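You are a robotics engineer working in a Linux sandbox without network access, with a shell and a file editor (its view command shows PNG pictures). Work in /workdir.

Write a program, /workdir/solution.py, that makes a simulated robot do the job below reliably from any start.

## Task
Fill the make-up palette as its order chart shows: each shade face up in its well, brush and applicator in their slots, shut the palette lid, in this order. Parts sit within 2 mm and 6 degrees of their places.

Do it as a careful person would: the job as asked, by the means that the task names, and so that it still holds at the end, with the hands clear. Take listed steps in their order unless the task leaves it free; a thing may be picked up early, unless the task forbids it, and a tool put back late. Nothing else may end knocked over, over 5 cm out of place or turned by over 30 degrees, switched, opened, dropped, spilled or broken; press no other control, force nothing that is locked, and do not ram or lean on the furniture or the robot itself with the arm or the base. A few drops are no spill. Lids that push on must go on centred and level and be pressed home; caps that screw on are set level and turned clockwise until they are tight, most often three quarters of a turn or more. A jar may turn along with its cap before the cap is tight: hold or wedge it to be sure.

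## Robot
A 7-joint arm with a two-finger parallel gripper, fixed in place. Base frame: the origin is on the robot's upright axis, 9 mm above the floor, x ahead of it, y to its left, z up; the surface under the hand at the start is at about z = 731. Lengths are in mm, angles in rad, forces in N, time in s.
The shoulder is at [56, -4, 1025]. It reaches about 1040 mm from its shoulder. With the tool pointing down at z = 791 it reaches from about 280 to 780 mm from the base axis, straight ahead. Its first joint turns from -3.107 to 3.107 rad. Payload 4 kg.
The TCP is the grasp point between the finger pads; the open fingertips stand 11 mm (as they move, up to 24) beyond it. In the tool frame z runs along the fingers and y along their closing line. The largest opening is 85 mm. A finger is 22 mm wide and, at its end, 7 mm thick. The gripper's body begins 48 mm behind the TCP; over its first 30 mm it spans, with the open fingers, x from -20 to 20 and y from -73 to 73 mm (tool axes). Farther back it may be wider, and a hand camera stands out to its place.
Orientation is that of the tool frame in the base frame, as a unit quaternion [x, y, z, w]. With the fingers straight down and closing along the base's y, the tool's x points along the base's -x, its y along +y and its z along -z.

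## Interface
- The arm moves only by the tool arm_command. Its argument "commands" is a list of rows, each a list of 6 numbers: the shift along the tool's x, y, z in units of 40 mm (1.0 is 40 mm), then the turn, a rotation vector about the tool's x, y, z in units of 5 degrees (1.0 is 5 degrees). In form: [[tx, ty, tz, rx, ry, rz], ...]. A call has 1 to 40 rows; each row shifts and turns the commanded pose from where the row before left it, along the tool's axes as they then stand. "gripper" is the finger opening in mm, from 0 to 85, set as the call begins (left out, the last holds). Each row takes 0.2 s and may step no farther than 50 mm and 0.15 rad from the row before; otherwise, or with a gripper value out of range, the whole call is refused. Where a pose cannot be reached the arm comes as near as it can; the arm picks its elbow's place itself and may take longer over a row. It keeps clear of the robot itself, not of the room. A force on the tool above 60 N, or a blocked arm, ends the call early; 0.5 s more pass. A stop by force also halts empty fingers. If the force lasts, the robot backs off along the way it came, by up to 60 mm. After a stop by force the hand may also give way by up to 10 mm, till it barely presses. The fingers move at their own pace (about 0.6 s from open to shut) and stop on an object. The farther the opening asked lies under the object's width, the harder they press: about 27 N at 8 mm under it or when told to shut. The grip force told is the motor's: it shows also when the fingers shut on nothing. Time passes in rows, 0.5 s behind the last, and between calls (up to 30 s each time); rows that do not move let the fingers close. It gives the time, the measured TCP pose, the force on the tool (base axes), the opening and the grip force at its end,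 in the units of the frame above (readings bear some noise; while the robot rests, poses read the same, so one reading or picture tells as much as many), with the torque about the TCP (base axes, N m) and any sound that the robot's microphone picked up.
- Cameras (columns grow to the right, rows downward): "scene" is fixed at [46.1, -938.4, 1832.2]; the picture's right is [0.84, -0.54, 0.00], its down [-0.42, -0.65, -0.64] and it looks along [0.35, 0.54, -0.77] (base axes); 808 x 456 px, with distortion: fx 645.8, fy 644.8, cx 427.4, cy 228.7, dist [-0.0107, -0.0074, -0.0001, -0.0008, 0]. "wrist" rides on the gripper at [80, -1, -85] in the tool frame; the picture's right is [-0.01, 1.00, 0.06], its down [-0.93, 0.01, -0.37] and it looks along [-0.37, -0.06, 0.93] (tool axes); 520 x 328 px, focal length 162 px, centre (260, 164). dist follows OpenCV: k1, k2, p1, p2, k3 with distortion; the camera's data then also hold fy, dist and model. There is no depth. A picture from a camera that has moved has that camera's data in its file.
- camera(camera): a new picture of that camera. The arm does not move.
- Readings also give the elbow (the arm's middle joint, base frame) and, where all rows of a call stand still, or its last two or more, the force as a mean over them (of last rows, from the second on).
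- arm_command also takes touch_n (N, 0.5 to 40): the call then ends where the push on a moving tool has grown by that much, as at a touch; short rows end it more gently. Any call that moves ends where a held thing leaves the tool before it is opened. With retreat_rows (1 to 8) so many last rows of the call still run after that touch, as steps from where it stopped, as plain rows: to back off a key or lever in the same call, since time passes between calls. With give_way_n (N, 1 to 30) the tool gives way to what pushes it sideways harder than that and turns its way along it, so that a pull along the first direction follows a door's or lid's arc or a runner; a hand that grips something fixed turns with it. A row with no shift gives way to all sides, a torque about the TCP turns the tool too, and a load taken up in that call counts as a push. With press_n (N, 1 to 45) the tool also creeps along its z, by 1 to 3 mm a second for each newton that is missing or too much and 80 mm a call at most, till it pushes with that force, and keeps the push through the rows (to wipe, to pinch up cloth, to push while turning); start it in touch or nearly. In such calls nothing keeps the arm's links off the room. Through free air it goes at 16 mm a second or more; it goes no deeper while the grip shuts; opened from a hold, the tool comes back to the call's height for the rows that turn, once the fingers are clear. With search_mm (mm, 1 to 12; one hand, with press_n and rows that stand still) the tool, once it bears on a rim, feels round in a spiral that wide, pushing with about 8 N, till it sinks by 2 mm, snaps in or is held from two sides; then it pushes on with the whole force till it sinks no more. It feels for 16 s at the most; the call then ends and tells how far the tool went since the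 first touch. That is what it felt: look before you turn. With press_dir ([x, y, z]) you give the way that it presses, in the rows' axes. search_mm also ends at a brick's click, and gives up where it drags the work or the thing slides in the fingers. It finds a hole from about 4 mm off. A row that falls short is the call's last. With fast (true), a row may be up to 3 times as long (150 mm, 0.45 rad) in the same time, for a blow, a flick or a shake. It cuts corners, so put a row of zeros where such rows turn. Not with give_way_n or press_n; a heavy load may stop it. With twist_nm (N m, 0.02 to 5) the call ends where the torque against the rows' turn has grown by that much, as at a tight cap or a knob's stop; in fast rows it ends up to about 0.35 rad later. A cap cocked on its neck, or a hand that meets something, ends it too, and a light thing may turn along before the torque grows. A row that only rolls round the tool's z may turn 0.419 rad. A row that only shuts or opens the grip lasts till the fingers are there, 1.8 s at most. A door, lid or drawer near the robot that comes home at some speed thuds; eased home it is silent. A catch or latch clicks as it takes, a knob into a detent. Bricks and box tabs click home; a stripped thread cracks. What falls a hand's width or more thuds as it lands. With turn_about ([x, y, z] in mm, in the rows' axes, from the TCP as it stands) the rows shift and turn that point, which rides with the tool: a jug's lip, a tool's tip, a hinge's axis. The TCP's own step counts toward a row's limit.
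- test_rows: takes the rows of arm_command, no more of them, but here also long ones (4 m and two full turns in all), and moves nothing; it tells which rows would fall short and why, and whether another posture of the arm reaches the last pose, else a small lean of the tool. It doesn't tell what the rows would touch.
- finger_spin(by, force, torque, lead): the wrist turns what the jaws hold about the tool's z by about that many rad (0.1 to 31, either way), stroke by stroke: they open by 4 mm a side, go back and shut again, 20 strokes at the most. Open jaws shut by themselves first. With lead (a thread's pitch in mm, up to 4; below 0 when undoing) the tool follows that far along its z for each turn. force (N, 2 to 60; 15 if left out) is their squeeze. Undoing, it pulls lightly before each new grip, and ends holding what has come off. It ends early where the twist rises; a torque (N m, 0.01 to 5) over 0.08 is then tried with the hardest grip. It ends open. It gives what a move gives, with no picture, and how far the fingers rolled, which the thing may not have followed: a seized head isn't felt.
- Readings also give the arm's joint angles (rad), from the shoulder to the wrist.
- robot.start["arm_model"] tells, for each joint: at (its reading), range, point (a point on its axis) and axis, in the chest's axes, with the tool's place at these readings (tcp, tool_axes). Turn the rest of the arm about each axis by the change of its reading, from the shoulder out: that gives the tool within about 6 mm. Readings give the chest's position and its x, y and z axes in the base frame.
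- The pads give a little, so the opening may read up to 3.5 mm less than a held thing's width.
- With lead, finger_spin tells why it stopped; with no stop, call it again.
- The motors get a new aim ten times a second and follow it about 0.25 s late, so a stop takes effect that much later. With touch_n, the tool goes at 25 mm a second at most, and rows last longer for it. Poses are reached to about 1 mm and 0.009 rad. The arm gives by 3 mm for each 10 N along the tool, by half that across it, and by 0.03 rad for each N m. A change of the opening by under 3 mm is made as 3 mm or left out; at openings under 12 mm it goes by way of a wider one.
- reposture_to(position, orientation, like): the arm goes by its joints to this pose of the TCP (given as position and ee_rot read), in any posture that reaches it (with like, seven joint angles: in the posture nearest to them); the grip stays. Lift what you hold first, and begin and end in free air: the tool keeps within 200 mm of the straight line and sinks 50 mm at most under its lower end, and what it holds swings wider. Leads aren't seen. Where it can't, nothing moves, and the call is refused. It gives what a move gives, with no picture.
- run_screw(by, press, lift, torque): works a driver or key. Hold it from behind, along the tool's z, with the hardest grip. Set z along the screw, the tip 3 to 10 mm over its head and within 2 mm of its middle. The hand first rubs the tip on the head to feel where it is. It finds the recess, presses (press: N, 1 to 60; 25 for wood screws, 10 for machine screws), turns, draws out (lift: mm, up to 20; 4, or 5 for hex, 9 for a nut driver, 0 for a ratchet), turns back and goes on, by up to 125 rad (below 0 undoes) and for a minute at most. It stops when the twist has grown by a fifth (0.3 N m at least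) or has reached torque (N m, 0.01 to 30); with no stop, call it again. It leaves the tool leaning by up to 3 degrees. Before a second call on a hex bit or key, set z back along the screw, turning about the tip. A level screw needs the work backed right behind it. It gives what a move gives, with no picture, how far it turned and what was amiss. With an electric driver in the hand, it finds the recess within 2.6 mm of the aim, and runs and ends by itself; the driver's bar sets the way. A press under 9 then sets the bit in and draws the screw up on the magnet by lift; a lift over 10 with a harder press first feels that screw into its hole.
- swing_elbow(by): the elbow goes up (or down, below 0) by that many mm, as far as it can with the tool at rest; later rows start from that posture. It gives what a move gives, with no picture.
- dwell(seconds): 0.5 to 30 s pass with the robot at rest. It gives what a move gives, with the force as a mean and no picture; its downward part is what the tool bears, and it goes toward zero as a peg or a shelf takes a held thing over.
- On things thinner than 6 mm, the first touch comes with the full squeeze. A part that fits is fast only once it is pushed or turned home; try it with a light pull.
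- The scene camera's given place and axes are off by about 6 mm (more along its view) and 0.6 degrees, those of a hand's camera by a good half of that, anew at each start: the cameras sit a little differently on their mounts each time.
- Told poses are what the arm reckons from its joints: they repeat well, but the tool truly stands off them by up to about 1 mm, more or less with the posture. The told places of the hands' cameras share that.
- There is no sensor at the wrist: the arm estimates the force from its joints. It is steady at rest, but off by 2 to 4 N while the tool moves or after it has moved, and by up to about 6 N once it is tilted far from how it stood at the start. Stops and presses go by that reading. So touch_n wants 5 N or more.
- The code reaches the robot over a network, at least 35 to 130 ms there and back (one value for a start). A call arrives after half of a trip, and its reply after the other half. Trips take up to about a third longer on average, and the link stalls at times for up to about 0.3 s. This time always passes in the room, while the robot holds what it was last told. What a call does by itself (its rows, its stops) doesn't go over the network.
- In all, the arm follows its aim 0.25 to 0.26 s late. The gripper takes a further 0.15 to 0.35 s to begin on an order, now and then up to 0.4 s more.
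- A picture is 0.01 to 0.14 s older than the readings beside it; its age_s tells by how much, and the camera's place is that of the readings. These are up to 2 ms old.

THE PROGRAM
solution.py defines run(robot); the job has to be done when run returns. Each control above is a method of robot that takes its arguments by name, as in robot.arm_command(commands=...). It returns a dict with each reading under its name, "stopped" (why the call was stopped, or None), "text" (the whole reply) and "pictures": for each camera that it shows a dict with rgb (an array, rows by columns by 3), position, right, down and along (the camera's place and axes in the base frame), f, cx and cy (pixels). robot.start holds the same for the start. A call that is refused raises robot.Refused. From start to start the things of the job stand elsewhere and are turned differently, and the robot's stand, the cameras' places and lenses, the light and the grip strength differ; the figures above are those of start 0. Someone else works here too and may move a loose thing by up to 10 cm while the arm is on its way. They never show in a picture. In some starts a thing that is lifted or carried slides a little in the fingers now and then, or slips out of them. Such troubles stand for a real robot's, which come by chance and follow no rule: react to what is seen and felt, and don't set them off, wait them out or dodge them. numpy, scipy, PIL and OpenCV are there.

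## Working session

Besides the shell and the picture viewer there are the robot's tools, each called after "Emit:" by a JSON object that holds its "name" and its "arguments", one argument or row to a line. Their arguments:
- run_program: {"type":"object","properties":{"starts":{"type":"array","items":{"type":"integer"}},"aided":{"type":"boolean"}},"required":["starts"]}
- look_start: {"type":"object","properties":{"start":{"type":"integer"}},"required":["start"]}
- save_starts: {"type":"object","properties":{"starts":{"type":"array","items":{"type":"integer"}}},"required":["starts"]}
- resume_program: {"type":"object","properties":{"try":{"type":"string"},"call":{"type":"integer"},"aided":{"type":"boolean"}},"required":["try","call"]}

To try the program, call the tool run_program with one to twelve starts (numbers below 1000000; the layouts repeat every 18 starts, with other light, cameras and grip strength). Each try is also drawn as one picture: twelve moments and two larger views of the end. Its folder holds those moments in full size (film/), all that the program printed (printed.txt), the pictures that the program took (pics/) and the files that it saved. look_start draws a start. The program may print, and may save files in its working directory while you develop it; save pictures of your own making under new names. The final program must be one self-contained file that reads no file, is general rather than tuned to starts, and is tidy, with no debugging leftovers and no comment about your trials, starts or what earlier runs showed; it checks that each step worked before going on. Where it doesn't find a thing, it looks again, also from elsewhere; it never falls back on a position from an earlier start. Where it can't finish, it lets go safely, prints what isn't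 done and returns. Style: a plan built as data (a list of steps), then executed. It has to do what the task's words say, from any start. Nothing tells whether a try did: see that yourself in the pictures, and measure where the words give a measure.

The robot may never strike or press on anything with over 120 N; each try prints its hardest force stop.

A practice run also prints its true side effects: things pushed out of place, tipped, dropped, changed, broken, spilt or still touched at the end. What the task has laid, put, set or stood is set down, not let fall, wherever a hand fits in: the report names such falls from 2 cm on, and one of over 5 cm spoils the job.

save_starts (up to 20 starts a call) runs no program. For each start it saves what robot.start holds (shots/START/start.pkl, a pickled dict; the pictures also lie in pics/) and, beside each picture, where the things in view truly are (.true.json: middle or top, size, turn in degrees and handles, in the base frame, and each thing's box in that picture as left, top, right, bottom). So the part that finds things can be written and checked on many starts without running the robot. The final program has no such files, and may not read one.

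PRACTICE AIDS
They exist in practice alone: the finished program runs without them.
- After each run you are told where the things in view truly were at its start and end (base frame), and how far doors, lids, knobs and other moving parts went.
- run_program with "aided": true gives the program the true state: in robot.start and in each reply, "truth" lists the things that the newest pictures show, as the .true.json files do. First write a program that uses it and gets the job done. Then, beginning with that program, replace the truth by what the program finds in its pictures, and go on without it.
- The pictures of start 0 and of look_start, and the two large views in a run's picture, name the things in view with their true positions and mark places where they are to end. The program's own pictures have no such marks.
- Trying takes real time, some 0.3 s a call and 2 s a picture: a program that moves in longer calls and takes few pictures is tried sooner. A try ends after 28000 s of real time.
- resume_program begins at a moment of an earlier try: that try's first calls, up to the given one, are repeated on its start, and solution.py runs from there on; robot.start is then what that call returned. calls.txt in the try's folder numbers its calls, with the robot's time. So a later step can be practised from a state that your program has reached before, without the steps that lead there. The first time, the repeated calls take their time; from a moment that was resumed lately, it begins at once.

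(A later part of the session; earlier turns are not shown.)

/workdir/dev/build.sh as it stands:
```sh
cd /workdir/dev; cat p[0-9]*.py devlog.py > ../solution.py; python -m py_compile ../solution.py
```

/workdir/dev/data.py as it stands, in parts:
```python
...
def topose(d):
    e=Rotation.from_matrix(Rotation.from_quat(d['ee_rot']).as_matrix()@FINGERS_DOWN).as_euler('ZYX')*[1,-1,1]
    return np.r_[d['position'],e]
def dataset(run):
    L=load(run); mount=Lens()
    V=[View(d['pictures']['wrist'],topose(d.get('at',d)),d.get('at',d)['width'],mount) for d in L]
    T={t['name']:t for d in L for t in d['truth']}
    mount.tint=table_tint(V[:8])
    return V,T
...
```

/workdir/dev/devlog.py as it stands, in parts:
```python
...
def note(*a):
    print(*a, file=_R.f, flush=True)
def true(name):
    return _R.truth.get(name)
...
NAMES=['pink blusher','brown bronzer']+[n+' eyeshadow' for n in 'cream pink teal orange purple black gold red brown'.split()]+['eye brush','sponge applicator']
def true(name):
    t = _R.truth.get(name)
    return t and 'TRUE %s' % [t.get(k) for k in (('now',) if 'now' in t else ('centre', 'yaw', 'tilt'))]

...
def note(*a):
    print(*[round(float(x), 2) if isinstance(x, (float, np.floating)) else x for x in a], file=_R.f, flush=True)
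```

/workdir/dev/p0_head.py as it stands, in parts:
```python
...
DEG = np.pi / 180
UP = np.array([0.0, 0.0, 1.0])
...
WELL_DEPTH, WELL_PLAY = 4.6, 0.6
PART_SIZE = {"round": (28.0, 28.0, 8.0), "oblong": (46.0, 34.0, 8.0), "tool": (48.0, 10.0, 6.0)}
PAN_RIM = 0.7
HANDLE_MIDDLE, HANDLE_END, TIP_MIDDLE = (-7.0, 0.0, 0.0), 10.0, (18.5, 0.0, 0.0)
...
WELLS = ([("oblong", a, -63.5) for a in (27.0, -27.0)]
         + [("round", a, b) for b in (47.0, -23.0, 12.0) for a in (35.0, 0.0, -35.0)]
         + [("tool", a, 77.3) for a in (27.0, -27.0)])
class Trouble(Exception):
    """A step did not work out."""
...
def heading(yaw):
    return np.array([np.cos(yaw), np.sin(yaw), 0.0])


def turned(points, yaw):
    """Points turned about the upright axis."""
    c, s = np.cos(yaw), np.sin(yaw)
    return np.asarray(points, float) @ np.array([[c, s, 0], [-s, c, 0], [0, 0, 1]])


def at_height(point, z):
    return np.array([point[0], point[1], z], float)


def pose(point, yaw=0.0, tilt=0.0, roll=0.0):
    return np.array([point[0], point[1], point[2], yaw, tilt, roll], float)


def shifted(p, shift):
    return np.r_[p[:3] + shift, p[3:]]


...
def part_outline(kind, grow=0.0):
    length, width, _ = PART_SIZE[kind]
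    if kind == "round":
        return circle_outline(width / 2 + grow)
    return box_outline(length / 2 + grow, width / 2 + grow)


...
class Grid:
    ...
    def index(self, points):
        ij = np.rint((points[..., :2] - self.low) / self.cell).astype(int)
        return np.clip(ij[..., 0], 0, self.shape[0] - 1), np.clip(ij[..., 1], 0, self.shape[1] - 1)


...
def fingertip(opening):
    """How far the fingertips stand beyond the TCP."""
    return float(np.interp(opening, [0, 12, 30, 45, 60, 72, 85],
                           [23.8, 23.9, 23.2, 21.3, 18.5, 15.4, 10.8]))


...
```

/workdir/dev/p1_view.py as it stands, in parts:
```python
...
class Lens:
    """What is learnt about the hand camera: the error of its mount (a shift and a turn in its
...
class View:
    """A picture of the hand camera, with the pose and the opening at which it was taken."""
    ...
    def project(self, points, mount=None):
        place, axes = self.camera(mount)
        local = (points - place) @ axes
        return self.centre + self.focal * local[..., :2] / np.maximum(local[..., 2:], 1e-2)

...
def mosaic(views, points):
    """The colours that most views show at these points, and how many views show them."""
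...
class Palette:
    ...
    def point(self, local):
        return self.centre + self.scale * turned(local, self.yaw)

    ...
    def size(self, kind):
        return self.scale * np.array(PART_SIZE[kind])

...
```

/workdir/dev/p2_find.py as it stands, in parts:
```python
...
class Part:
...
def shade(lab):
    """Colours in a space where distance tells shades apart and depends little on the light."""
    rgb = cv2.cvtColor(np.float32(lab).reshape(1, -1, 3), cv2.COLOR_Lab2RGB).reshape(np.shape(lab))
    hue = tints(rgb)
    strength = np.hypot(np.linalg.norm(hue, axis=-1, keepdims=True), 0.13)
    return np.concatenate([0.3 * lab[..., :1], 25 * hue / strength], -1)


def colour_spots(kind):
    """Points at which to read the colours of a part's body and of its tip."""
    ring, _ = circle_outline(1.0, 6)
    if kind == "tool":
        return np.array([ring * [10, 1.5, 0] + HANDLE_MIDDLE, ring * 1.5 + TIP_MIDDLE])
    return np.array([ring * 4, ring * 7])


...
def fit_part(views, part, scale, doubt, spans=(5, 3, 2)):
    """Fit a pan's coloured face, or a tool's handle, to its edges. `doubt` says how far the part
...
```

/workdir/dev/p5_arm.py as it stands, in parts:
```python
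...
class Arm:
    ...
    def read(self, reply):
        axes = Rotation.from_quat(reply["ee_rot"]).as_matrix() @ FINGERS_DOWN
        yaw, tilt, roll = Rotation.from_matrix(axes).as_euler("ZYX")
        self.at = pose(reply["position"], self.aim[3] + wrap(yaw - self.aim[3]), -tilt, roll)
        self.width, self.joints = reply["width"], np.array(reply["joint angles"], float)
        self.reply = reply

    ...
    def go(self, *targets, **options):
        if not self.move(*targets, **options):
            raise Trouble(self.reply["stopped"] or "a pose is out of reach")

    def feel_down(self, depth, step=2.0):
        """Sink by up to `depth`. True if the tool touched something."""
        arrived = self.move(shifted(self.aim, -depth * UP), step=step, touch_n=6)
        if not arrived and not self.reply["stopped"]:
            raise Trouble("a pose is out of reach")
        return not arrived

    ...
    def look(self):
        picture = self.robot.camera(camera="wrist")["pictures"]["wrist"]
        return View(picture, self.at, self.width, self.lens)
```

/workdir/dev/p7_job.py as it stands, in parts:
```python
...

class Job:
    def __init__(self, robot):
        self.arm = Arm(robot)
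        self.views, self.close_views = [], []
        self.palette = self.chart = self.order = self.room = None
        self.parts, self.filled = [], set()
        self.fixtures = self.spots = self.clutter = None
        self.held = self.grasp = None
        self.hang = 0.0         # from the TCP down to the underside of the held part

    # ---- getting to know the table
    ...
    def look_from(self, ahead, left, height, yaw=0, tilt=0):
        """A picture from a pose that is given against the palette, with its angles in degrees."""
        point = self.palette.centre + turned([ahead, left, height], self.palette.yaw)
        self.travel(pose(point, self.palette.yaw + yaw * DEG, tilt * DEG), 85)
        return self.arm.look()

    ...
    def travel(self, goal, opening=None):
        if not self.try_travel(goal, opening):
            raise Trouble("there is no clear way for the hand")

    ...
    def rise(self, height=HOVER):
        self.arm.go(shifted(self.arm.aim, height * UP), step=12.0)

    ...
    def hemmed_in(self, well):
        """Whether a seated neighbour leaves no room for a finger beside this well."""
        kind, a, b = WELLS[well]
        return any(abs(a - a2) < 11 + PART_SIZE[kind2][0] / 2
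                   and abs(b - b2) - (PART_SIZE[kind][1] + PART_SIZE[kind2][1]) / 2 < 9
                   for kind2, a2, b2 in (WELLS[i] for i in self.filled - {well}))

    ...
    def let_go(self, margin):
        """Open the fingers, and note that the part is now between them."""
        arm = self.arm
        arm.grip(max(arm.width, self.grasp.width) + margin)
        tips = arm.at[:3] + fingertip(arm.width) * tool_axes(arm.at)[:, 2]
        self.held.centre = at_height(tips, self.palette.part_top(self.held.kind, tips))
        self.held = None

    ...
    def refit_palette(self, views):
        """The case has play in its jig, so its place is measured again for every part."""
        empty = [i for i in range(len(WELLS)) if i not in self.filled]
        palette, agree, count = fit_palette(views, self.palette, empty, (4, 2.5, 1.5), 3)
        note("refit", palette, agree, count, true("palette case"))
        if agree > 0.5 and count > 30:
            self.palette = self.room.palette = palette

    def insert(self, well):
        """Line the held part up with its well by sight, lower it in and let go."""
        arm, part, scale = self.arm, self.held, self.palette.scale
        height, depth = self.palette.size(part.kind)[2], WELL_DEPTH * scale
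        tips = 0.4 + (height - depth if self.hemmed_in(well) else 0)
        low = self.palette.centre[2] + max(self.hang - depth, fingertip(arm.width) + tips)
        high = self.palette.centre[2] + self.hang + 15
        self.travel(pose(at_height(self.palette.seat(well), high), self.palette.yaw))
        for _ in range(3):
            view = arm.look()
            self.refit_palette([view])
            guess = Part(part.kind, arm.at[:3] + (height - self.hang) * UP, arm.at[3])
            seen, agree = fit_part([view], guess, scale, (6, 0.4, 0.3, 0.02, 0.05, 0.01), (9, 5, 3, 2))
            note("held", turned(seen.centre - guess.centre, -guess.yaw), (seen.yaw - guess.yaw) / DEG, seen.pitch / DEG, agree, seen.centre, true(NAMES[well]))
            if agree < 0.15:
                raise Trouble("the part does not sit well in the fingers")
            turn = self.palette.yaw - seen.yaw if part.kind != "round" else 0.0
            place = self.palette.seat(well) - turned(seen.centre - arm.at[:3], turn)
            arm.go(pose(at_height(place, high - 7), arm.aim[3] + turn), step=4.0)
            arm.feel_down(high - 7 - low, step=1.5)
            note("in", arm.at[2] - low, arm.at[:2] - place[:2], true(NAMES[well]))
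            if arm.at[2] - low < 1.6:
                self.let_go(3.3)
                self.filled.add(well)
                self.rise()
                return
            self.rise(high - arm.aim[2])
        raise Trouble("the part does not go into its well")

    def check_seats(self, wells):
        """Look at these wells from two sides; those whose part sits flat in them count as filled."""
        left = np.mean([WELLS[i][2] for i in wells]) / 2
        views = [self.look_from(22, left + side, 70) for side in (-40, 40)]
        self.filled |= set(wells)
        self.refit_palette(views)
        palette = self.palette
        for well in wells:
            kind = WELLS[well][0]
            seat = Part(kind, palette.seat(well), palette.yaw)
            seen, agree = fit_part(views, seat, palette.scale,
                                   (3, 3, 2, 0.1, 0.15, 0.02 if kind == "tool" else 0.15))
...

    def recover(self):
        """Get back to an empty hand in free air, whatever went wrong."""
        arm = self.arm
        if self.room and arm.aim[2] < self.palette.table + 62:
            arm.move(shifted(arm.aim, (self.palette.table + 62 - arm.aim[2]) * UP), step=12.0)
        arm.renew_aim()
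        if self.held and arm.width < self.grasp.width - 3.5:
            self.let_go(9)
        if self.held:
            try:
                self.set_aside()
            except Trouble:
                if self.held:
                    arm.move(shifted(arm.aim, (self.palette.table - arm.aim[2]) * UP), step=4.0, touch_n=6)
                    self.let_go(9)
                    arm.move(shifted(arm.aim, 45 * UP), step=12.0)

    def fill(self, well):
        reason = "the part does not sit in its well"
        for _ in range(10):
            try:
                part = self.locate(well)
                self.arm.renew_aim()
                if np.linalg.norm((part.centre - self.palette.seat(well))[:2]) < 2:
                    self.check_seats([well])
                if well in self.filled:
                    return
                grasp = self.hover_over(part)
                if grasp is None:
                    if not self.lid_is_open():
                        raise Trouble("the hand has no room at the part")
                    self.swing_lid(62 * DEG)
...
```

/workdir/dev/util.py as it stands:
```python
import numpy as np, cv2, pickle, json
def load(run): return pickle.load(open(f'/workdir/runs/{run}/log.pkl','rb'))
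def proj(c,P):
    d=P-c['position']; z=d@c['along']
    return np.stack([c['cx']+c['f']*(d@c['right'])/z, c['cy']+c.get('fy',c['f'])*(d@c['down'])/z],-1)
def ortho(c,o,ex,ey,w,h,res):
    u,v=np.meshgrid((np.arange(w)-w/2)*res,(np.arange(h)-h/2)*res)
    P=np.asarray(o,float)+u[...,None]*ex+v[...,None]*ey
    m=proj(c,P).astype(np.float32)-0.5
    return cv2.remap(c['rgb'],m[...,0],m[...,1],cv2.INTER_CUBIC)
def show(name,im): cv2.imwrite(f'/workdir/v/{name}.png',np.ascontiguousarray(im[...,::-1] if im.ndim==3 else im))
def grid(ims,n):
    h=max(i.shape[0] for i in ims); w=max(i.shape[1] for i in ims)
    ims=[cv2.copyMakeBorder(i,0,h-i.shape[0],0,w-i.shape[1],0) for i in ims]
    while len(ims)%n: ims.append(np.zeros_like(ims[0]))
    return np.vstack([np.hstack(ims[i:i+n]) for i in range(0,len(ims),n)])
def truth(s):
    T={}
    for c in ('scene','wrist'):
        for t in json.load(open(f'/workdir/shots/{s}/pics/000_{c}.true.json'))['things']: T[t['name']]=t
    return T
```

```bash
cd /workdir/runs/014_start4; awk '/STEP fill the hinge-side tool/{f=1} f' dev.txt | grep -v '^route\|^refit\|arm_\|repo' | head -18 | cut -c1-170; cd /workdir/dev; cat >> data.py <<'E'
def replay(run):
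    """views with the lens as it ended, and the job's state at each picture"""
    L=load(run); S=pickle.load(open(f'/workdir/runs/{run}/state.pkl','rb')); last=S[max(S)]; lens=Lens(last['mount'],last['tint'])
    V=[View(d['pictures']['wrist'],topose(d.get('at',d)),d.get('at',d)['width'],lens) for d in L]
    TT=[{t['name']:t for t in d.get('truth',[])} for d in L]
    return V,S,TT
def zoom(v,centre,w=90,h=70,K=5,marks=()):
    im=cv2.resize(np.uint8(v.rgb),None,fx=K,fy=K,interpolation=cv2.INTER_CUBIC)
    for pts,col in marks:
        for p in (v.project(pts) if pts.shape[-1]==3 else pts): cv2.circle(im,tuple(np.rint((p+.5)*K-.5).astype(int)),1,col,-1)
    c=v.project(centre)*K
    return cv2.getRectSubPix(im,(w*K,h*K),(float(round(c[0])),float(round(c[1]))))
E
cat > t13.py <<'E'
from data import *
V,S,TT=replay('014_start4'); ims=[]; done=set()
for n,s in S.items():
    if s['held'] is not None and s['held'] not in done and s['held'] in (2,4,5,7,8,11):
        done.add(s['held']); v=V[n]; k=WELLS[s['held']][0]; sc=s['palette'][2]
        g=Part(k,v.tool[:3]+(PART_SIZE[k][2]*sc-s['hang'])*UP,v.tool[3])
        ims.append(zoom(v,g.centre,60,66,6,[(g.point(part_outline(k)[0],sc),(0,255,0))]))
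show('a',grid(ims,3))
E
python t13.py
```

```text
STEP fill the hinge-side tool slot
   #768 picture 117
locate 11 P(tool [713.4  -3.8 741.2] y50.0 w11 d6.6 p0.0 b0.0)
fitted P(tool [712.9  -4.2 741.2] y53.8 w11 d6.6 p0.3 b-0.4) 1.0 TRUE [[712.0, -3.0, 738.0], -36.0, 0]
grasp G([711.1  -6.6 758.5] [54.  0.  0.] w10.1 o25 tw0 True)
pick 10.1 10.13 0.4 TRUE [[712.0, -3.0, 738.0], -36.0, 0]
   #778 picture 118
held [ 3.72  0.23 -0.01] -0.25 3.93 0.28 [618.45 320.73 771.47] TRUE [[618.0, 321.0, 768.0], -49.0, 0]
in 0.52 [-0.35  0.06] TRUE [[614.0, 320.0, 751.0], -49.0, 0]
   #785 picture 119
   #787 picture 120
seat 11 [-0.09 -0.11  1.91] [2.48 5.55 5.85] 0.79 4.49 [615.12 318.11 751.72] TRUE [[614.0, 320.0, 748.0], -49.0, 0]
   #791 picture 121
locate 11 P(tool [613.9 318.7 751.7] y40.0 w11 d5.3 p0.0 b0.0)
fitted P(tool [615.1 319.6 751.7] y40.9 w11 d5.3 p-0.0 b0.2) 0.91 TRUE [[614.0, 320.0, 748.0], -49.0, 0]
   #794 picture 122
   #796 picture 123
seat 11 [ 2.22  2.52 -2.87] [ 0.15  0.98 -0.14] 0.78 6.2 [615.19 317.98 751.72] TRUE [[614.0, 320.0, 748.0], -49.0, 0]
```

View /workdir/v/a.png

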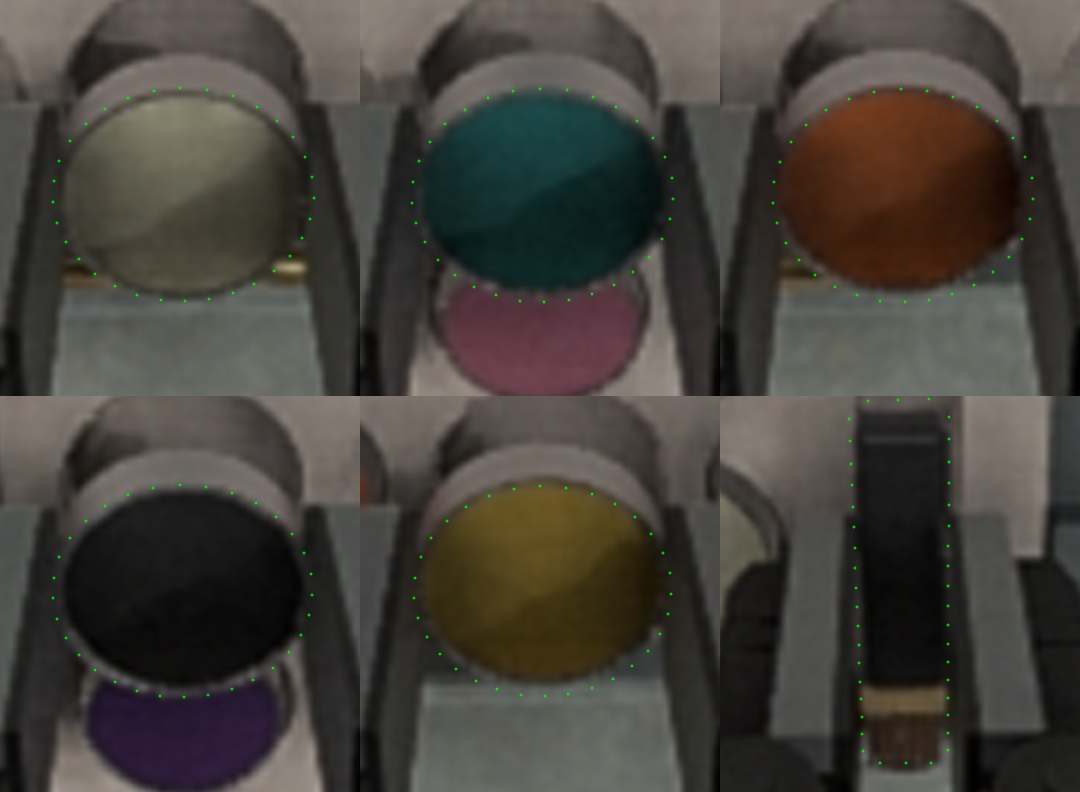

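```bash
cd /workdir/dev && python - <<'E'
s=open('p0_head.py').read()
s=s.replace("PAN_RIM = 0.7","PAN_RIM = 1.0")
open('p0_head.py','w').write(s)
s=open('p7_job.py').read()
a=s.index('    def insert(self, well):'); b=s.index('    def recover(self):')
s=s[:a]+'''    def insert(self, well):
        """Line the held part up with its well by sight, lower it in and let go."""
        arm, part, scale = self.arm, self.held, self.palette.scale
        rim, height, depth = self.palette.centre[2], self.palette.size(part.kind)[2], WELL_DEPTH * scale
        tips = 0.4 + (height - depth if self.hemmed_in(well) else 0)
        low, high = rim + max(self.hang - depth, fingertip(arm.width) + tips), rim + self.hang + 15
        self.travel(pose(at_height(self.palette.seat(well), high), self.palette.yaw))
        for _ in range(2):
            view = arm.look()
            self.refit_palette([view])
            guess = Part(part.kind, arm.at[:3] + (height - self.hang) * UP, arm.at[3])
            seen, agree = fit_part([view], guess, scale, (6, 0.4, 0.1, 0.02, 0.003, 0.003), (9, 5, 3, 2))
            note("held", well, turned(seen.centre - guess.centre, -guess.yaw), (seen.yaw - guess.yaw) / DEG, agree, seen.centre, true(NAMES[well]))
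            if agree < 0.15:
                raise Trouble("the part does not sit well in the fingers")
            turn = self.palette.yaw - seen.yaw if part.kind != "round" else 0.0
            place = self.palette.seat(well) - turned(seen.centre - arm.at[:3], turn) + self.trim
            arm.go(pose(at_height(place, high - 7), arm.aim[3] + turn), step=4.0)
            if self.feel_into_well(low):
                note("in", arm.at[2] - low, turned(self.trim, -self.palette.yaw), true(NAMES[well]))
                self.let_go(3.3)
                self.rise()
                return
            self.rise(high - arm.aim[2])
        raise Trouble("the part does not go into its well")

    def feel_into_well(self, low):
        """Sink to `low`. Where the part is held up, feel round for the well, and aim better next time."""
        arm, middle = self.arm, self.arm.aim
        arm.feel_down(middle[2] - low, step=1.5)
        note("down", arm.at[2] - low)
        if arm.at[2] - low < 0.8:
            return True
        for nudge in turned(NUDGES, middle[3]):
            for _ in range(3):
                before = arm.at[2]
                arm.go(pose(at_height(middle[:3] + nudge, max(low, before - 1.8)), middle[3]), step=0.8)
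                note("nudge", turned(nudge, -middle[3]), arm.at[2] - low)
                if arm.at[2] - low < 0.8:
                    self.trim = np.clip(self.trim + 0.4 * nudge, -1.5, 1.5)
                    return True
                if arm.at[2] > before - 1:
                    break
        return False

    def feel_tool(self, well):
        """Whether a light touch finds the tool's top as low as it is in its slot."""
        top = pose(self.palette.seat(well) + fingertip(0) * UP, self.palette.yaw)
        self.travel(shifted(top, 14 * UP), 0)
        self.arm.feel_down(17, step=1.5)
        proud = self.arm.at[2] - top[2]
        note("proud", proud)
        self.rise()
        return proud < 1.4

    def check_seats(self, wells):
        """Look at these wells from two sides; those whose part sits flat in them count as filled."""
        left = np.mean([WELLS[i][2] for i in wells]) / 2
        views = [self.look_from(22, left + side, 70) for side in (-40, 40)]
        self.filled |= set(wells)
        self.refit_palette(views)
        palette = self.palette
        for well in wells:
            kind = WELLS[well][0]
            seat = Part(kind, palette.seat(well), palette.yaw)
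            doubt = (3, 3, 0.05, 0.1, 0.002, 0.002) if kind == "tool" else (3, 3, 2, 0.1, 0.15, 0.15)
            seen, agree = fit_part(views, seat, palette.scale, doubt)
            proud = seen.point(part_outline(kind)[0], palette.scale)[:, 2].max() - seat.centre[2]
            colours = mosaic(views, seat.point(colour_spots(kind), palette.scale))[0]
            unlike = np.linalg.norm(self.order[well] - shade(np.median(colours, axis=1)), axis=-1).max()
            note("seat", well, turned(seen.centre - seat.centre, -palette.yaw), np.array([seen.yaw - seat.yaw, seen.pitch, seen.bank]) / DEG, proud, agree, unlike, true(NAMES[well]))
            if not (agree > 0.35 and unlike < 12 and np.linalg.norm((seen.centre - seat.centre)[:2]) < 3
                    and proud < 2.5 and np.hypot(seen.pitch, seen.bank) < 5 * DEG
                    and (kind != "tool" or self.feel_tool(well))):
                self.filled.discard(well)

'''+s[b:]
s=s.replace("""

class Job:""","""# Shifts, along and across the jaws, by which a part that is held up feels for its well.
NUDGES = ((-1.3, 0, 0), (0, 1.2, 0), (1.3, 0, 0), (0, -1.2, 0), (-2.8, 0, 0), (2.8, 0, 0))


class Job:""")
s=s.replace("""        self.hang = 0.0 ""","""        self.trim = np.zeros(3)  # where the wells are felt, against where they are seen
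        self.hang = 0.0 """)
s=s.replace("np.linalg.norm((part.centre - self.palette.seat(well))[:2]) < 2:","np.linalg.norm((part.centre - self.palette.seat(well))[:2]) < 4:")
open('p7_job.py','w').write(s)
E
bash build.sh
```

```text
(no output)
```

Emit:
{"name": "run_program", "arguments": {
  "starts": [6,10,11,3],
  "aided": true
}}

```text
start 6: the program ran to its end; ended at 898 s after 634 calls; force stops 0; side effects: none; picture: runs/015_start6/film.png
truly, at the start (base frame, mm): cream eyeshadow middle [529.0, -96.0, 751.0], turned 165.0 degrees; gold eyeshadow middle [634.0, 462.0, 751.0], turned -128.0 degrees; orange eyeshadow middle [750.0, 463.0, 751.0], turned 2.0 degrees; pink eyeshadow middle [634.0, 245.0, 751.0], turned -3.0 degrees; red eyeshadow middle [553.0, 326.0, 751.0], turned 170.0 degrees; purple eyeshadow middle [535.0, 274.0, 751.0], turned 105.0 degrees; teal eyeshadow middle [425.0, -261.0, 751.0], turned -31.0 degrees; brown eyeshadow middle [471.0, 365.0, 751.0], turned -160.0 degrees; black eyeshadow middle [479.0, 281.0, 751.0], turned 101.0 degrees; pink blusher middle [750.0, -83.0, 751.0], turned 161.0 degrees; brown bronzer middle [440.0, -85.0, 751.0], turned -55.0 degrees; eye brush middle [686.0, -78.0, 750.0], turned -78.0 degrees; sponge applicator middle [476.0, -129.0, 750.0], turned -94.0 degrees; palette lid middle [661.0, 101.0, 813.0], turned to 114.1 degrees (shut 0.0, open 125.0); blue eyeshadow middle [474.0, -28.0, 751.0], turned -84.0 degrees; palette case middle [574.0, 105.0, 756.0], turned -92.0 degrees
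truly, at the end (base frame, mm): cream eyeshadow middle [607.0, 146.0, 761.0], turned 163.0 degrees; gold eyeshadow middle [606.0, 114.0, 761.0], turned -125.0 degrees; orange eyeshadow middle [605.0, 81.0, 761.0], turned 1.0 degrees; pink eyeshadow middle [574.0, 147.0, 761.0], turned 85.0 degrees; red eyeshadow middle [573.0, 115.0, 761.0], turned 152.0 degrees; purple eyeshadow middle [572.0, 82.0, 761.0], turned 88.0 degrees; teal eyeshadow middle [542.0, 149.0, 761.0], turned -18.0 degrees; brown eyeshadow middle [541.0, 116.0, 761.0], turned 172.0 degrees; black eyeshadow middle [539.0, 83.0, 761.0], turned 82.0 degrees; pink blusher middle [596.0, 43.0, 761.0], turned 88.0 degrees; brown bronzer middle [546.0, 45.0, 761.0], turned -92.0 degrees; eye brush middle [601.0, 176.0, 760.0], turned -93.0 degrees; sponge applicator middle [522.0, 281.0, 750.0], turned -59.0 degrees; palette lid middle [662.0, 101.0, 812.0], turned to 116.1 degrees (shut 0.0, open 125.0); green eyeshadow middle [611.0, 301.0, 751.0], turned -127.0 degrees; palette case middle [573.0, 104.0, 756.0], turned -92.0 degrees
truly, parts that move: palette lid turns from 0 (shut) to 125 (open) degrees: 114.1 at the start, 114.1 to 116.1 on the way, 116.1 at the end
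trouble 1 the fingers did not close on the part
trouble 12 the part does not sit well in the fingers
trouble 12 the part does not sit well in the fingers
trouble 12 the part does not sit well in the fingers
trouble 12 the part does not sit well in the fingers
trouble 12 the part does not sit well in the fingers
trouble 12 the part does not sit well in the fingers
trouble 12 the part does not sit well in the fingers
trouble 12 the part does not sit well in the fingers
trouble 12 the part does not sit well in the fingers
trouble 12 the part does not sit well in the fingers
Could not fill the front tool slot: the part does not sit well in the fingers.
Not done: fill the front tool slot; check the whole palette; lower the lid; press the lid shut; move the hand clear.

start 10: the program ran to its end; ended at 855 s after 590 calls; force stops 0; side effects: none; picture: runs/015_start10/film.png
truly, at the start (base frame, mm): cream eyeshadow middle [617.0, -345.0, 748.0], turned -109.0 degrees; gold eyeshadow middle [700.0, 155.0, 748.0], turned -12.0 degrees; orange eyeshadow middle [627.0, -223.0, 748.0], turned 82.0 degrees; pink eyeshadow middle [594.0, -406.0, 748.0], turned -140.0 degrees; red eyeshadow middle [713.0, 357.0, 748.0], turned 50.0 degrees; purple eyeshadow middle [405.0, 76.0, 748.0], turned -107.0 degrees; teal eyeshadow middle [787.0, 118.0, 748.0], turned 71.0 degrees; brown eyeshadow middle [429.0, -117.0, 748.0], turned -123.0 degrees; black eyeshadow middle [689.0, 238.0, 748.0], turned -79.0 degrees; pink blusher middle [532.0, -279.0, 748.0], turned -114.0 degrees; brown bronzer middle [443.0, 168.0, 748.0], turned -109.0 degrees; eye brush middle [448.0, -201.0, 747.0], turned -88.0 degrees; sponge applicator middle [684.0, -262.0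, 747.0], turned -88.0 degrees; palette lid middle [675.0, -43.0, 811.0], turned to 125.0 degrees (shut 0.0, open 125.0); blue eyeshadow middle [551.0, -192.0, 748.0], turned -89.0 degrees; grey swab cup middle [479.0, -565.0, 765.0], turned -106.0 degrees
truly, at the end (base frame, mm): cream eyeshadow middle [601.0, 7.0, 759.0], turned -94.0 degrees; gold eyeshadow middle [601.0, -31.0, 759.0], turned -11.0 degrees; orange eyeshadow middle [601.0, -68.0, 759.0], turned 99.0 degrees; pink eyeshadow middle [563.0, 7.0, 759.0], turned -96.0 degrees; red eyeshadow middle [564.0, -31.0, 759.0], turned 43.0 degrees; purple eyeshadow middle [564.0, -69.0, 759.0], turned -106.0 degrees; teal eyeshadow middle [525.0, 6.0, 759.0], turned 135.0 degrees; brown eyeshadow middle [526.0, -32.0, 759.0], turned -108.0 degrees; black eyeshadow middle [526.0, -69.0, 759.0], turned -94.0 degrees; pink blusher middle [594.0, -113.0, 759.0], turned -89.0 degrees; brown bronzer middle [536.0, -113.0, 759.0], turned -89.0 degrees; eye brush middle [592.0, 40.0, 758.0], turned -89.0 degrees; sponge applicator middle [534.0, 39.0, 758.0], turned -89.0 degrees; palette lid middle [563.0, -44.0, 766.0], turned to -0.0 degrees (shut 0.0, open 125.0); palette case middle [564.0, -44.0, 754.0], turned -89.0 degrees; blue eyeshadow middle [551.0, -192.0, 748.0], turned -89.0 degrees
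truly, parts that move: palette lid turns from 0 (shut) to 125 (open) degrees: 125 at the start, -0 to 125 on the way, -0 at the end
trouble 12 the part does not sit well in the fingers
trouble 12 the part does not sit well in the fingers
trouble 12 the part does not sit well in the fingers
trouble 12 the part does not sit well in the fingers
trouble 12 the part does not sit well in the fingers
trouble 12 the part does not sit well in the fingers
The palette is filled and shut.

start 11: the program ran to its end; ended at 839 s after 573 calls; force stops 0; side effects: none; picture: runs/015_start11/film.png
truly, at the start (base frame, mm): cream eyeshadow middle [345.0, -89.0, 746.0], turned -35.0 degrees; gold eyeshadow middle [433.0, -172.0, 746.0], turned 38.0 degrees; orange eyeshadow middle [423.0, -102.0, 746.0], turned -139.0 degrees; pink eyeshadow middle [445.0, 178.0, 746.0], turned -44.0 degrees; red eyeshadow middle [372.0, 277.0, 746.0], turned 22.0 degrees; purple eyeshadow middle [777.0, -197.0, 746.0], turned 33.0 degrees; teal eyeshadow middle [466.0, 110.0, 746.0], turned -2.0 degrees; brown eyeshadow middle [598.0, 388.0, 746.0], turned 143.0 degrees; black eyeshadow middle [591.0, 290.0, 746.0], turned 67.0 degrees; pink blusher middle [748.0, 175.0, 746.0], turned -65.0 degrees; brown bronzer middle [434.0, -40.0, 746.0], turned 37.0 degrees; eye brush middle [547.0, -215.0, 745.0], turned -70.0 degrees; sponge applicator middle [524.0, -164.0, 745.0], turned -63.0 degrees; palette lid middle [678.0, 45.0, 808.0], turned to 118.4 degrees (shut 0.0, open 125.0); blue eyeshadow middle [501.0, -102.0, 746.0], turned -83.0 degrees; palette case middle [582.0, 47.0, 751.0], turned -92.0 degrees
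truly, at the end (base frame, mm): cream eyeshadow middle [619.0, 91.0, 756.0], turned -25.0 degrees; gold eyeshadow middle [618.0, 58.0, 756.0], turned 50.0 degrees; orange eyeshadow middle [617.0, 23.0, 756.0], turned -124.0 degrees; pink eyeshadow middle [585.0, 92.0, 756.0], turned -60.0 degrees; red eyeshadow middle [584.0, 59.0, 756.0], turned 3.0 degrees; purple eyeshadow middle [583.0, 24.0, 756.0], turned 33.0 degrees; teal eyeshadow middle [551.0, 93.0, 756.0], turned -4.0 degrees; brown eyeshadow middle [550.0, 59.0, 756.0], turned 126.0 degrees; black eyeshadow middle [548.0, 25.0, 756.0], turned 49.0 degrees; pink blusher middle [608.0, -16.0, 756.0], turned 88.0 degrees; brown bronzer middle [555.0, -15.0, 756.0], turned 88.0 degrees; eye brush middle [612.0, 122.0, 755.0], turned 88.0 degrees; sponge applicator middle [558.0, 123.0, 755.0], turned -91.0 degrees; palette lid middle [582.0, 47.0, 762.0], turned to -0.0 degrees (shut 0.0, open 125.0); palette case middle [583.0, 47.0, 751.0], turned -92.0 degrees; blue eyeshadow middle [501.0, -102.0, 746.0], turned -83.0 degrees
truly, parts that move: palette lid turns from 0 (shut) to 125 (open) degrees: 118.4 at the start, -0 to 119.8 on the way, -0 at the end
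trouble 1 the fingers did not close on the part
trouble 2 the part does not sit well in the fingers
trouble 11 stopped in row 7: the held thing left the tool; the commande
trouble 12 stopped in row 6: the held thing left the tool; the commande
trouble 12 the part does not sit well in the fingers
trouble 12 the part does not sit well in the fingers
trouble 12 the part does not sit well in the fingers
The palette is filled and shut.

start 3: the program ran to its end; ended at 948 s after 640 calls; force stops 0; side effects: none; picture: runs/015_start3/film.png
truly, at the start (base frame, mm): cream eyeshadow middle [537.0, 320.0, 753.0], turned -175.0 degrees; gold eyeshadow middle [477.0, 154.0, 753.0], turned 31.0 degrees; orange eyeshadow middle [713.0, -146.0, 753.0], turned -3.0 degrees; pink eyeshadow middle [730.0, 145.0, 753.0], turned -83.0 degrees; red eyeshadow middle [604.0, 339.0, 753.0], turned 172.0 degrees; purple eyeshadow middle [648.0, 203.0, 753.0], turned 149.0 degrees; teal eyeshadow middle [423.0, 248.0, 753.0], turned -170.0 degrees; brown eyeshadow middle [407.0, -70.0, 753.0], turned 162.0 degrees; black eyeshadow middle [674.0, -38.0, 753.0], turned -109.0 degrees; pink blusher middle [771.0, 386.0, 753.0], turned 22.0 degrees; brown bronzer middle [527.0, -182.0, 753.0], turned 134.0 degrees; eye brush middle [434.0, -180.0, 752.0], turned -84.0 degrees; sponge applicator middle [664.0, -309.0, 752.0], turned -126.0 degrees; palette lid middle [661.0, 26.0, 813.0], turned to 117.9 degrees (shut 0.0, open 125.0); blue eyeshadow middle [471.0, -107.0, 753.0], turned -63.0 degrees; palette case middle [570.0, 34.0, 758.0], turned -95.0 degrees
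truly, at the end (base frame, mm): cream eyeshadow middle [607.0, 74.0, 763.0], turned 166.0 degrees; gold eyeshadow middle [604.0, 41.0, 763.0], turned 17.0 degrees; orange eyeshadow middle [601.0, 8.0, 763.0], turned 6.0 degrees; pink eyeshadow middle [574.0, 76.0, 763.0], turned -8.0 degrees; red eyeshadow middle [572.0, 44.0, 763.0], turned 151.0 degrees; purple eyeshadow middle [569.0, 11.0, 763.0], turned 145.0 degrees; teal eyeshadow middle [542.0, 79.0, 763.0], turned 167.0 degrees; brown eyeshadow middle [539.0, 47.0, 763.0], turned 171.0 degrees; black eyeshadow middle [537.0, 14.0, 763.0], turned -70.0 degrees; pink blusher middle [591.0, -29.0, 763.0], turned -94.0 degrees; brown bronzer middle [541.0, -25.0, 763.0], turned 85.0 degrees; eye brush middle [602.0, 103.0, 762.0], turned -95.0 degrees; sponge applicator middle [551.0, 108.0, 762.0], turned -95.0 degrees; palette lid middle [570.0, 33.0, 769.0], turned to -0.0 degrees (shut 0.0, open 125.0); palette case middle [571.0, 33.0, 758.0], turned -95.0 degrees; blue eyeshadow middle [471.0, -107.0, 753.0], turned -63.0 degrees
truly, parts that move: palette lid turns from 0 (shut) to 125 (open) degrees: 117.9 at the start, -0 to 119.6 on the way, -0 at the end
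trouble 12 the part does not sit well in the fingers
trouble 12 the part does not sit well in the fingers
trouble 12 the part does not sit well in the fingers
trouble 12 the part does not sit well in the fingers
trouble 12 the part does not sit well in the fingers
trouble 12 the part does not sit well in the fingers
trouble 12 the part does not sit well in the fingers
trouble 12 the part does not sit well in the fingers
The palette is filled and shut.
```

```bash
cd /workdir/runs; cat > /workdir/dev/ins.py <<'E'
import sys,re
for r in sys.argv[1:]:
    out=[]
    for l in open(f'/workdir/runs/{r}/dev.txt'):
        w=l.replace('[',' ').replace(']',' ').split()
        if not w: continue
        if w[0]=='held' and float(w[6])>=.15: out.append(f'| {w[1]}: a{float(w[2]):.1f}')
        if w[0]=='down': out.append(f'd{float(w[1]):.1f}')
        if w[0]=='nudge': out.append(f'({float(w[1]):.0f},{float(w[2]):.0f}){float(w[4]):.1f}')
        if w[0]=='proud': out.append(f'P{float(w[1]):.1f}')
    print(r,' '.join(out).replace('-0,','0,').replace('-0)','0)'))
E
python /workdir/dev/ins.py 015_start*; awk '/STEP lower/{f=1} f' 015_start11/dev.txt | cut -c1-170 | grep -v "^position\|^ee_rot\|^moment\|^width\|^grasp_f\|^joint\|^elbow\|^chest\|^clock\|^mean\|^route" | head -70
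```

```text
015_start10 | 0: a-0.1 d0.3 | 1: a-0.8 d0.3 | 2: a0.9 d2.2 (-1,0)0.3 | 3: a-0.5 d0.1 | 4: a-0.4 d0.6 | 5: a-0.3 d0.4 | 6: a-0.3 d0.2 | 7: a-0.8 d0.3 | 8: a0.0 d-0.2 | 9: a-1.5 d-0.5 | 10: a-0.3 d0.0 | 11: a3.6 d0.2 P0.2 | 12: a1.4 d0.0 P0.3 P0.3 P0.2
015_start11 | 0: a0.2 d0.1 | 1: a-0.2 d0.0 | 2: a-0.2 d-0.2 | 3: a-0.3 d-0.3 | 4: a-0.8 d-0.1 | 5: a-0.1 d0.1 | 6: a0.1 d-0.0 | 7: a0.1 d-0.0 | 8: a0.3 d-0.1 | 9: a-0.1 d0.9 (-1,0)0.9 (0,1)0.9 (1,0)1.0 (0,-1)0.6 | 10: a-0.1 d-0.5 | 11: a3.7 d0.8 (-1,0)0.6 P-0.4 | 12: a3.1 d0.4 P-0.3 P-0.2 P-0.2
015_start3 | 0: a-0.9 d0.0 | 1: a0.2 d0.5 | 2: a-0.0 d1.1 (-1,0)-0.1 | 3: a0.1 d-0.2 | 4: a-0.9 d-0.1 | 5: a-0.2 d0.0 | 6: a-0.9 d0.3 | 7: a-0.7 d-0.1 | 8: a0.2 d-0.5 | 9: a-1.1 d-0.3 | 10: a-0.5 d-0.6 | 11: a3.1 d-0.3 P0.1 | 12: a2.3 d-0.2 P-0.1 P-0.0 P0.2
015_start6 | 0: a0.1 d0.2 | 1: a-0.4 d0.1 | 2: a-0.5 d1.6 (-1,0)-0.1 | 3: a-0.5 d-0.1 | 4: a-0.8 d0.2 | 5: a-0.9 d1.6 (-1,0)0.1 | 6: a0.3 d0.2 | 7: a-0.4 d0.1 | 8: a0.7 d0.1 | 9: a-0.3 d0.5 | 10: a-0.8 d0.1 | 11: a3.4 d2.1 (-1,0)2.1 (0,1)2.1 (1,0)0.4 P0.1 | 12: a1.9 d2.0 (-1,0)2.0 (0,1)2.0 (1,0)2.1 (0,-1)2.1 (-3,0)2.1 (3,0)2.1
STEP lower the lid
   #549 arm_ 1 {'gripper': 38.0} t 785.6 [557.8, 124.4, 812.2] w 38.1 F [3.2, -2.5, -1.3] q7 -0.8   
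   #550 arm_ 14 {} t 789.0 [694.4, 89.2, 937.1] w 38.1 F [1.4, 0.8, -1.6] q7 0.9   
   #551 picture 87
   #552 arm_ 3 {} t 790.3 [649.0, 90.8, 936.5] w 38.1 F [2.3, -0.8, -0.2] q7 0.8   
   #553 picture 88
lid 119.5 TRUE [119.8]
   #554 arm_ 3 {} t 791.6 [687.3, 89.9, 904.8] w 38.1 F [2.2, 2.2, -0.4] q7 0.8   
   #555 arm_ 11 {'touch_n': 7} t 794.4 [696.1, 89.7, 865.6] w 38.1 F [2.3, 0.6, 0.2] q7 0.8   
   #556 arm_ 38 {'touch_n': 25} t 803.7 [530.3, 93.9, 794.0] w 38.1 F [1.1, -0.1, -0.4] q7 -0.5   
   #557 arm_ 11 {} t 806.5 [516.6, 94.3, 794.6] w 38.1 F [1.4, 0.6, -0.7] q7 -0.6   
   #558 arm_ 5 {} t 808.1 [516.5, 94.3, 839.5] w 38.1 F [2.0, 0.0, -0.4] q7 -0.4   
lowered TRUE [2.6]
STEP press the lid shut
   #559 arm_ 1 {'gripper': 0.0} t 809.5 [516.3, 94.3, 839.7] w 0.0 F [1.9, 0.1, -0.3] q7 -0.4   
   #560 arm_ 16 {} t 813.3 [534.9, 49.8, 818.7] w 0.0 F [1.0, -1.0, -0.8] q7 -0.7   
   #561 arm_ 25 {'touch_n': 6} t 818.8 [534.6, 50.3, 787.8] w 0.0 F [1.4, -0.6, -0.6] q7 -0.7 in row 25: the force on the tool changed b  {'heard': 'click'}
latch -0.31 TRUE [-0.0] clock: 818.8
ft_force: [1.4, -0.6, -0.6]
heard: click
stopped in row 25: the force on the tool changed by as much as was asked; the commanded pose now lies on the row's line, as far along as the tool got
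   #562 arm_ 8 {'press_n': 12} t 821.0 [535.9, 50.3, 787.8] w 0.0 F [-0.9, -0.7, 12.4] q7 -0.8   
pressed -0.31 TRUE [-0.0] clock: 821.0
ft_force: [-0.9, -0.7, 12.4]
   #563 arm_ 3 {} t 822.2 [535.6, 50.3, 796.9] w 0.0 F [1.4, 0.5, -3.3] q7 -0.7   
   #564 repo 0 {} t 823.0 [535.3, 49.2, 799.9] w 0.0 F [2.3, 0.6, -3.0] q7 -0.7   
   #565 arm_ 13 {'touch_n': 6} t 826.0 [535.1, 49.7, 787.9] w 0.0 F [2.9, 0.4, -1.2] q7 -0.8 in row 12: the force on the tool changed b  
latch -0.21 TRUE [-0.0] clock: 826.0
ft_force: [2.9, 0.4, -1.2]
stopped in row 12: the force on the tool changed by as much as was asked; the commanded pose now lies on the row's line, as far along as the tool got
   #566 arm_ 8 {'press_n': 22} t 828.2 [536.0, 49.8, 787.5] w 0.0 F [-2.7, -0.4, 21.7] q7 -0.8   
pressed -0.61 TRUE [-0.0] clock: 828.2
ft_force: [-2.7, -0.4, 21.7]
   #567 arm_ 3 {} t 829.4 [535.3, 49.1, 793.9] w 0.0 F [1.7, -0.5, -1.7] q7 -0.7   
   #568 repo 0 {} t 830.2 [535.1, 49.4, 799.6] w 0.0 F [0.5, -1.5, -1.6] q7 -0.7   
   #569 arm_ 12 {'touch_n': 6} t 832.9 [534.8, 49.2, 788.0] w 0.0 F [2.0, -0.1, 0.1] q7 -0.8 in row 10: the force on the tool changed b  
latch -0.11 TRUE [-0.0] clock: 832.9
ft_force: [2.0, -0.1, 0.1]
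stopped in row 10: the force on the tool changed by as much as was asked; the commanded pose now lies on the row's line, as far along as the tool got
   #570 arm_ 8 {'press_n': 34} t 835.1 [535.9, 49.5, 787.7] w 0.0 F [-7.0, -2.2, 33.8] q7 -0.8   
pressed -0.41 TRUE [-0.0] clock: 835.1
ft_force: [-7.0, -2.2, 33.8]
   #571 arm_ 3 {} t 836.3 [535.1, 49.5, 792.6] w 0.0 F [2.4, -0.4, -1.6] q7 -0.7   
   #572 repo 0 {} t 837.1 [535.6, 48.9, 799.8] w 0.0 F [2.3, 0.4, -2.1] q7 -0.7   
STEP move the hand clear
   #573 arm_ 5 {} t 838.7 [535.3, 49.2, 959.9] w 0.0 F [2.1, 0.1, -2.4] q7 -0.6   
```

```bash
cd /workdir/dev; cat > t13.py <<'E'
from data import *
ims=[]
for run,w in (('015_start6',12),('015_start10',12),('015_start11',12),('015_start3',12),('015_start11',2)):
  V,S,TT=replay(run)
  for n,s in S.items():
    if s['held']==w:
        v=V[n]; k=WELLS[s['held']][0]; sc=s['palette'][2]
        g=Part(k,v.tool[:3]+(PART_SIZE[k][2]*sc-s['hang'])*UP+(3 if w>10 else 0)*heading(v.tool[3]),v.tool[3])
        ims.append(zoom(v,g.centre,44,80,6,[(g.point(part_outline(k)[0],sc),(0,255,0))])); break
show('a',grid(ims,5))
E
python t13.py
```

```text
(no output)
```

View /workdir/v/a.png

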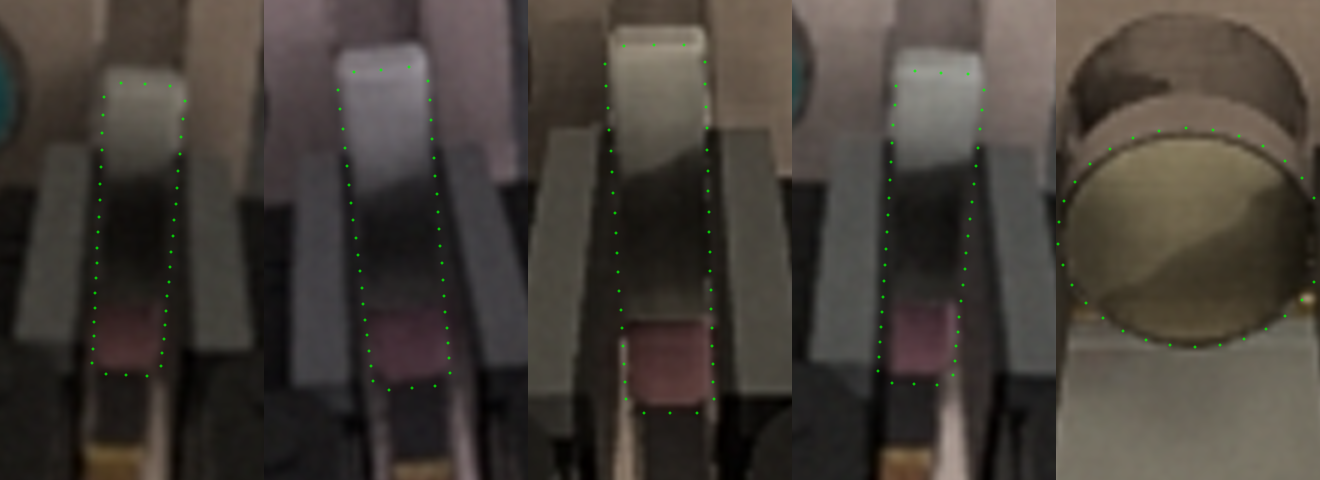

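```bash
cd /workdir/runs; cat > /workdir/dev/st.py <<'E'
import sys,re,numpy as np
np.set_printoptions(precision=1,suppress=True,linewidth=200)
num=lambda l:[float(x) for x in re.findall(r'-?\d+\.?\d*',l)]
for r in sys.argv[1:]:
    F=[];S=[]
    for l in open(f'/workdir/runs/{r}/dev.txt'):
        if l.startswith('fitted') and 'TRUE' in l:
            n=num(l); F.append([n[4],n[0]-n[9],n[1]-n[10],(n[3]-n[12])%180-90 if n[4] in(0,1,11,12) else 0,n[8],n[5]])
        if l.startswith('seat '): S.append(num(l)[:10])
    F=np.array(F);S=np.array(S); p=S[:,0]<11
    if len(F): print(r,'fit mean',F[:,1:3].mean(0),'sd',F[:,1:3].std(0),'max',np.abs(F[:,1:4]).max(0),'agree',F[:,4].min(),'w',F[F[:,4].argmin(),0],'doubt',F[:,5].max())
    for k,m in (('pans',p),('tools',~p)):
        if m.any(): print('   ',k,'mean',S[m,1:4].mean(0),'max',np.abs(S[m,1:7]).max(0),'proud',S[m,7].max(),'agree',S[m,8].min(),'w',S[m][S[m,8].argmin(),0],'unlike',S[m,9].max(),'w',S[m][S[m,9].argmax(),0])
E
python /workdir/dev/st.py 015_start*; grep -B1 -A1 "^held 12.* 0\.\(1[5-9]\|[2-9]\)[0-9]* \[" 015_start6/dev.txt | cut -c1-150 | head -4;  grep -B1 -A4 "^held 11" 015_start6/dev.txt | cut -c1-150; grep "^in " 015_start6/dev.txt | tail -1; grep -h "^latch\|^pressed\|heard" 015_start{10,3}/dev.txt | grep -v "^heard" | cut -c1-30,100-180; grep -h -B12 "TROUBLE the fingers" 015_start{6,11}/dev.txt | grep "^fitted\|^pick" | cut -c1-150
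```

```text
015_start10 fit mean [0.5 0.1] sd [0.4 0.4] max [1.2 1.  1. ] agree 0.94 w 12.0 doubt 7.2
    pans mean [-0.  -0.   0.4] max [  1.    1.3   2.7 152.5  12.4   2.3] proud 2.32 agree 0.78 w 7.0 unlike 4.19 w 0.0
    tools mean [ 0.3  1.1 -0.2] max [1.  2.3 0.6 0.3 0.1 0. ] proud 0.04 agree 0.6 w 11.0 unlike 7.47 w 11.0
015_start11 fit mean [0.3 1.4] sd [0.6 0.4] max [1.3 2.1 1.9] agree 0.91 w 12.0 doubt 8.8
    pans mean [ 0.1 -0.1  0.1] max [0.6 1.3 1.1 0.1 1.7 2.9] proud 1.71 agree 0.84 w 1.0 unlike 3.37 w 2.0
    tools mean [ 0.   1.2 -0.6] max [0.9 2.5 1.1 0.9 0.1 0. ] proud 0.0 agree 0.72 w 11.0 unlike 3.33 w 12.0
015_start3 fit mean [-0.7  0.2] sd [0.3 0.4] max [1.5 0.8 0.6] agree 0.92 w 12.0 doubt 8.9
    pans mean [ 0.3 -0.1 -0.4] max [0.8 1.  1.5 0.8 0.7 2.5] proud 1.09 agree 0.9 w 1.0 unlike 3.35 w 2.0
    tools mean [ 0.1  1.2 -0.7] max [1.  2.4 1.7 0.3 0.1 0. ] proud 0.01 agree 0.59 w 11.0 unlike 2.54 w 11.0
015_start6 fit mean [ 0.  -0.1] sd [0.4 0.5] max [0.7 1.1 0.9] agree 0.95 w 12.0 doubt 11.6
    pans mean [-0.2 -0.4  1.1] max [1.  1.3 2.2 0.7 2.  2.7] proud 2.36 agree 0.89 w 0.0 unlike 4.42 w 7.0
    tools mean [ 0.9  1.3 -0.9] max [0.9 1.3 0.9 0.2 0.  0. ] proud -0.92 agree 0.8 w 11.0 unlike 4.45 w 11.0
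refit Pal([572.5 104.4 761.3] y-1.96 s0.943) 0.87 66 TRUE [[573.0, 104.0, 756.0], -92.0, 0]
held 12 [ 1.85 -9.4   0.  ] 0.59 0.16 [550.93 168.04 782.44] TRUE [[553.0, 178.0, 779.0], -92.0, 0]
   #511 arm_ 5 {} t 725.5 [548.2, 187.4, 794.7] w 9.3 F [0.5, -0.8, 0.2] q7 -0.9   
refit Pal([573.1 103.7 761.3] y-2.17 s0.943) 0.78 162 TRUE [[573.0, 104.0, 756.0], -92.0, 0]
held 11 [ 3.35 -0.2  -0.02] 0.4 0.28 [604.14 175.37 781.82] TRUE [[604.0, 176.0, 779.0], -92.0, 0]
   #397 arm_ 4 {} t 564.5 [597.0, 175.6, 795.8] w 9.3 F [0.2, -1.3, 0.3] q7 -0.9   
   #398 arm_ 8 {'touch_n': 6} t 566.7 [596.5, 175.8, 787.7] w 9.3 F [-1.0, -0.2, 4.2] q7 -0.9   
down 2.12
   #399 arm_ 3 {} t 567.9 [596.5, 175.8, 787.7] w 9.3 F [0.3, -0.5, 4.3] q7 -0.9   
in 0.42 [-0.52 -0.01  0.  ] TRUE [[601.0, 176.0, 763.0], -92.0, 0]
latch 5.16 TRUE [2.3] clock: 8
   #579 arm_ 8 {'press_n': 12}eard': 'click'}
pressed -0.14 TRUE [-0.0] cloc
latch 0.06 TRUE [-0.0] clock: 
pressed -0.14 TRUE [-0.0] cloc
latch 0.06 TRUE [-0.0] clock: 
pressed -0.24 TRUE [-0.0] cloc
latch 4.96 TRUE [2.5] clock: 9
pressed 3.76 TRUE [1.9] clock:
latch 4.76 TRUE [2.5] clock: 9
   #633 arm_ 8 {'press_n': 22}eard': 'click'}
pressed -0.24 TRUE [-0.0] cloc
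latch -0.24 TRUE [-0.0] clock:
pressed -0.64 TRUE [-0.0] cloc
fitted P(oblong [439.9 -85.8 754.7] y34.6 w1 d5.5 p-0.3 b0.2) 1.0 TRUE [[440.0, -85.0, 751.0], -55.0, 0]
pick 26.7 32.07 0.64 TRUE [[412.0, -32.0, 751.0], -61.0, 0]
fitted P(oblong [435.2 -38.3 749.7] y127.2 w1 d3.2 p-0.3 b-0.2) 0.98 TRUE [[434.0, -40.0, 746.0], 37.0, 0]
pick 28.4 33.21 0.35 TRUE [[414.0, 42.0, 746.0], 38.0, 0]
```

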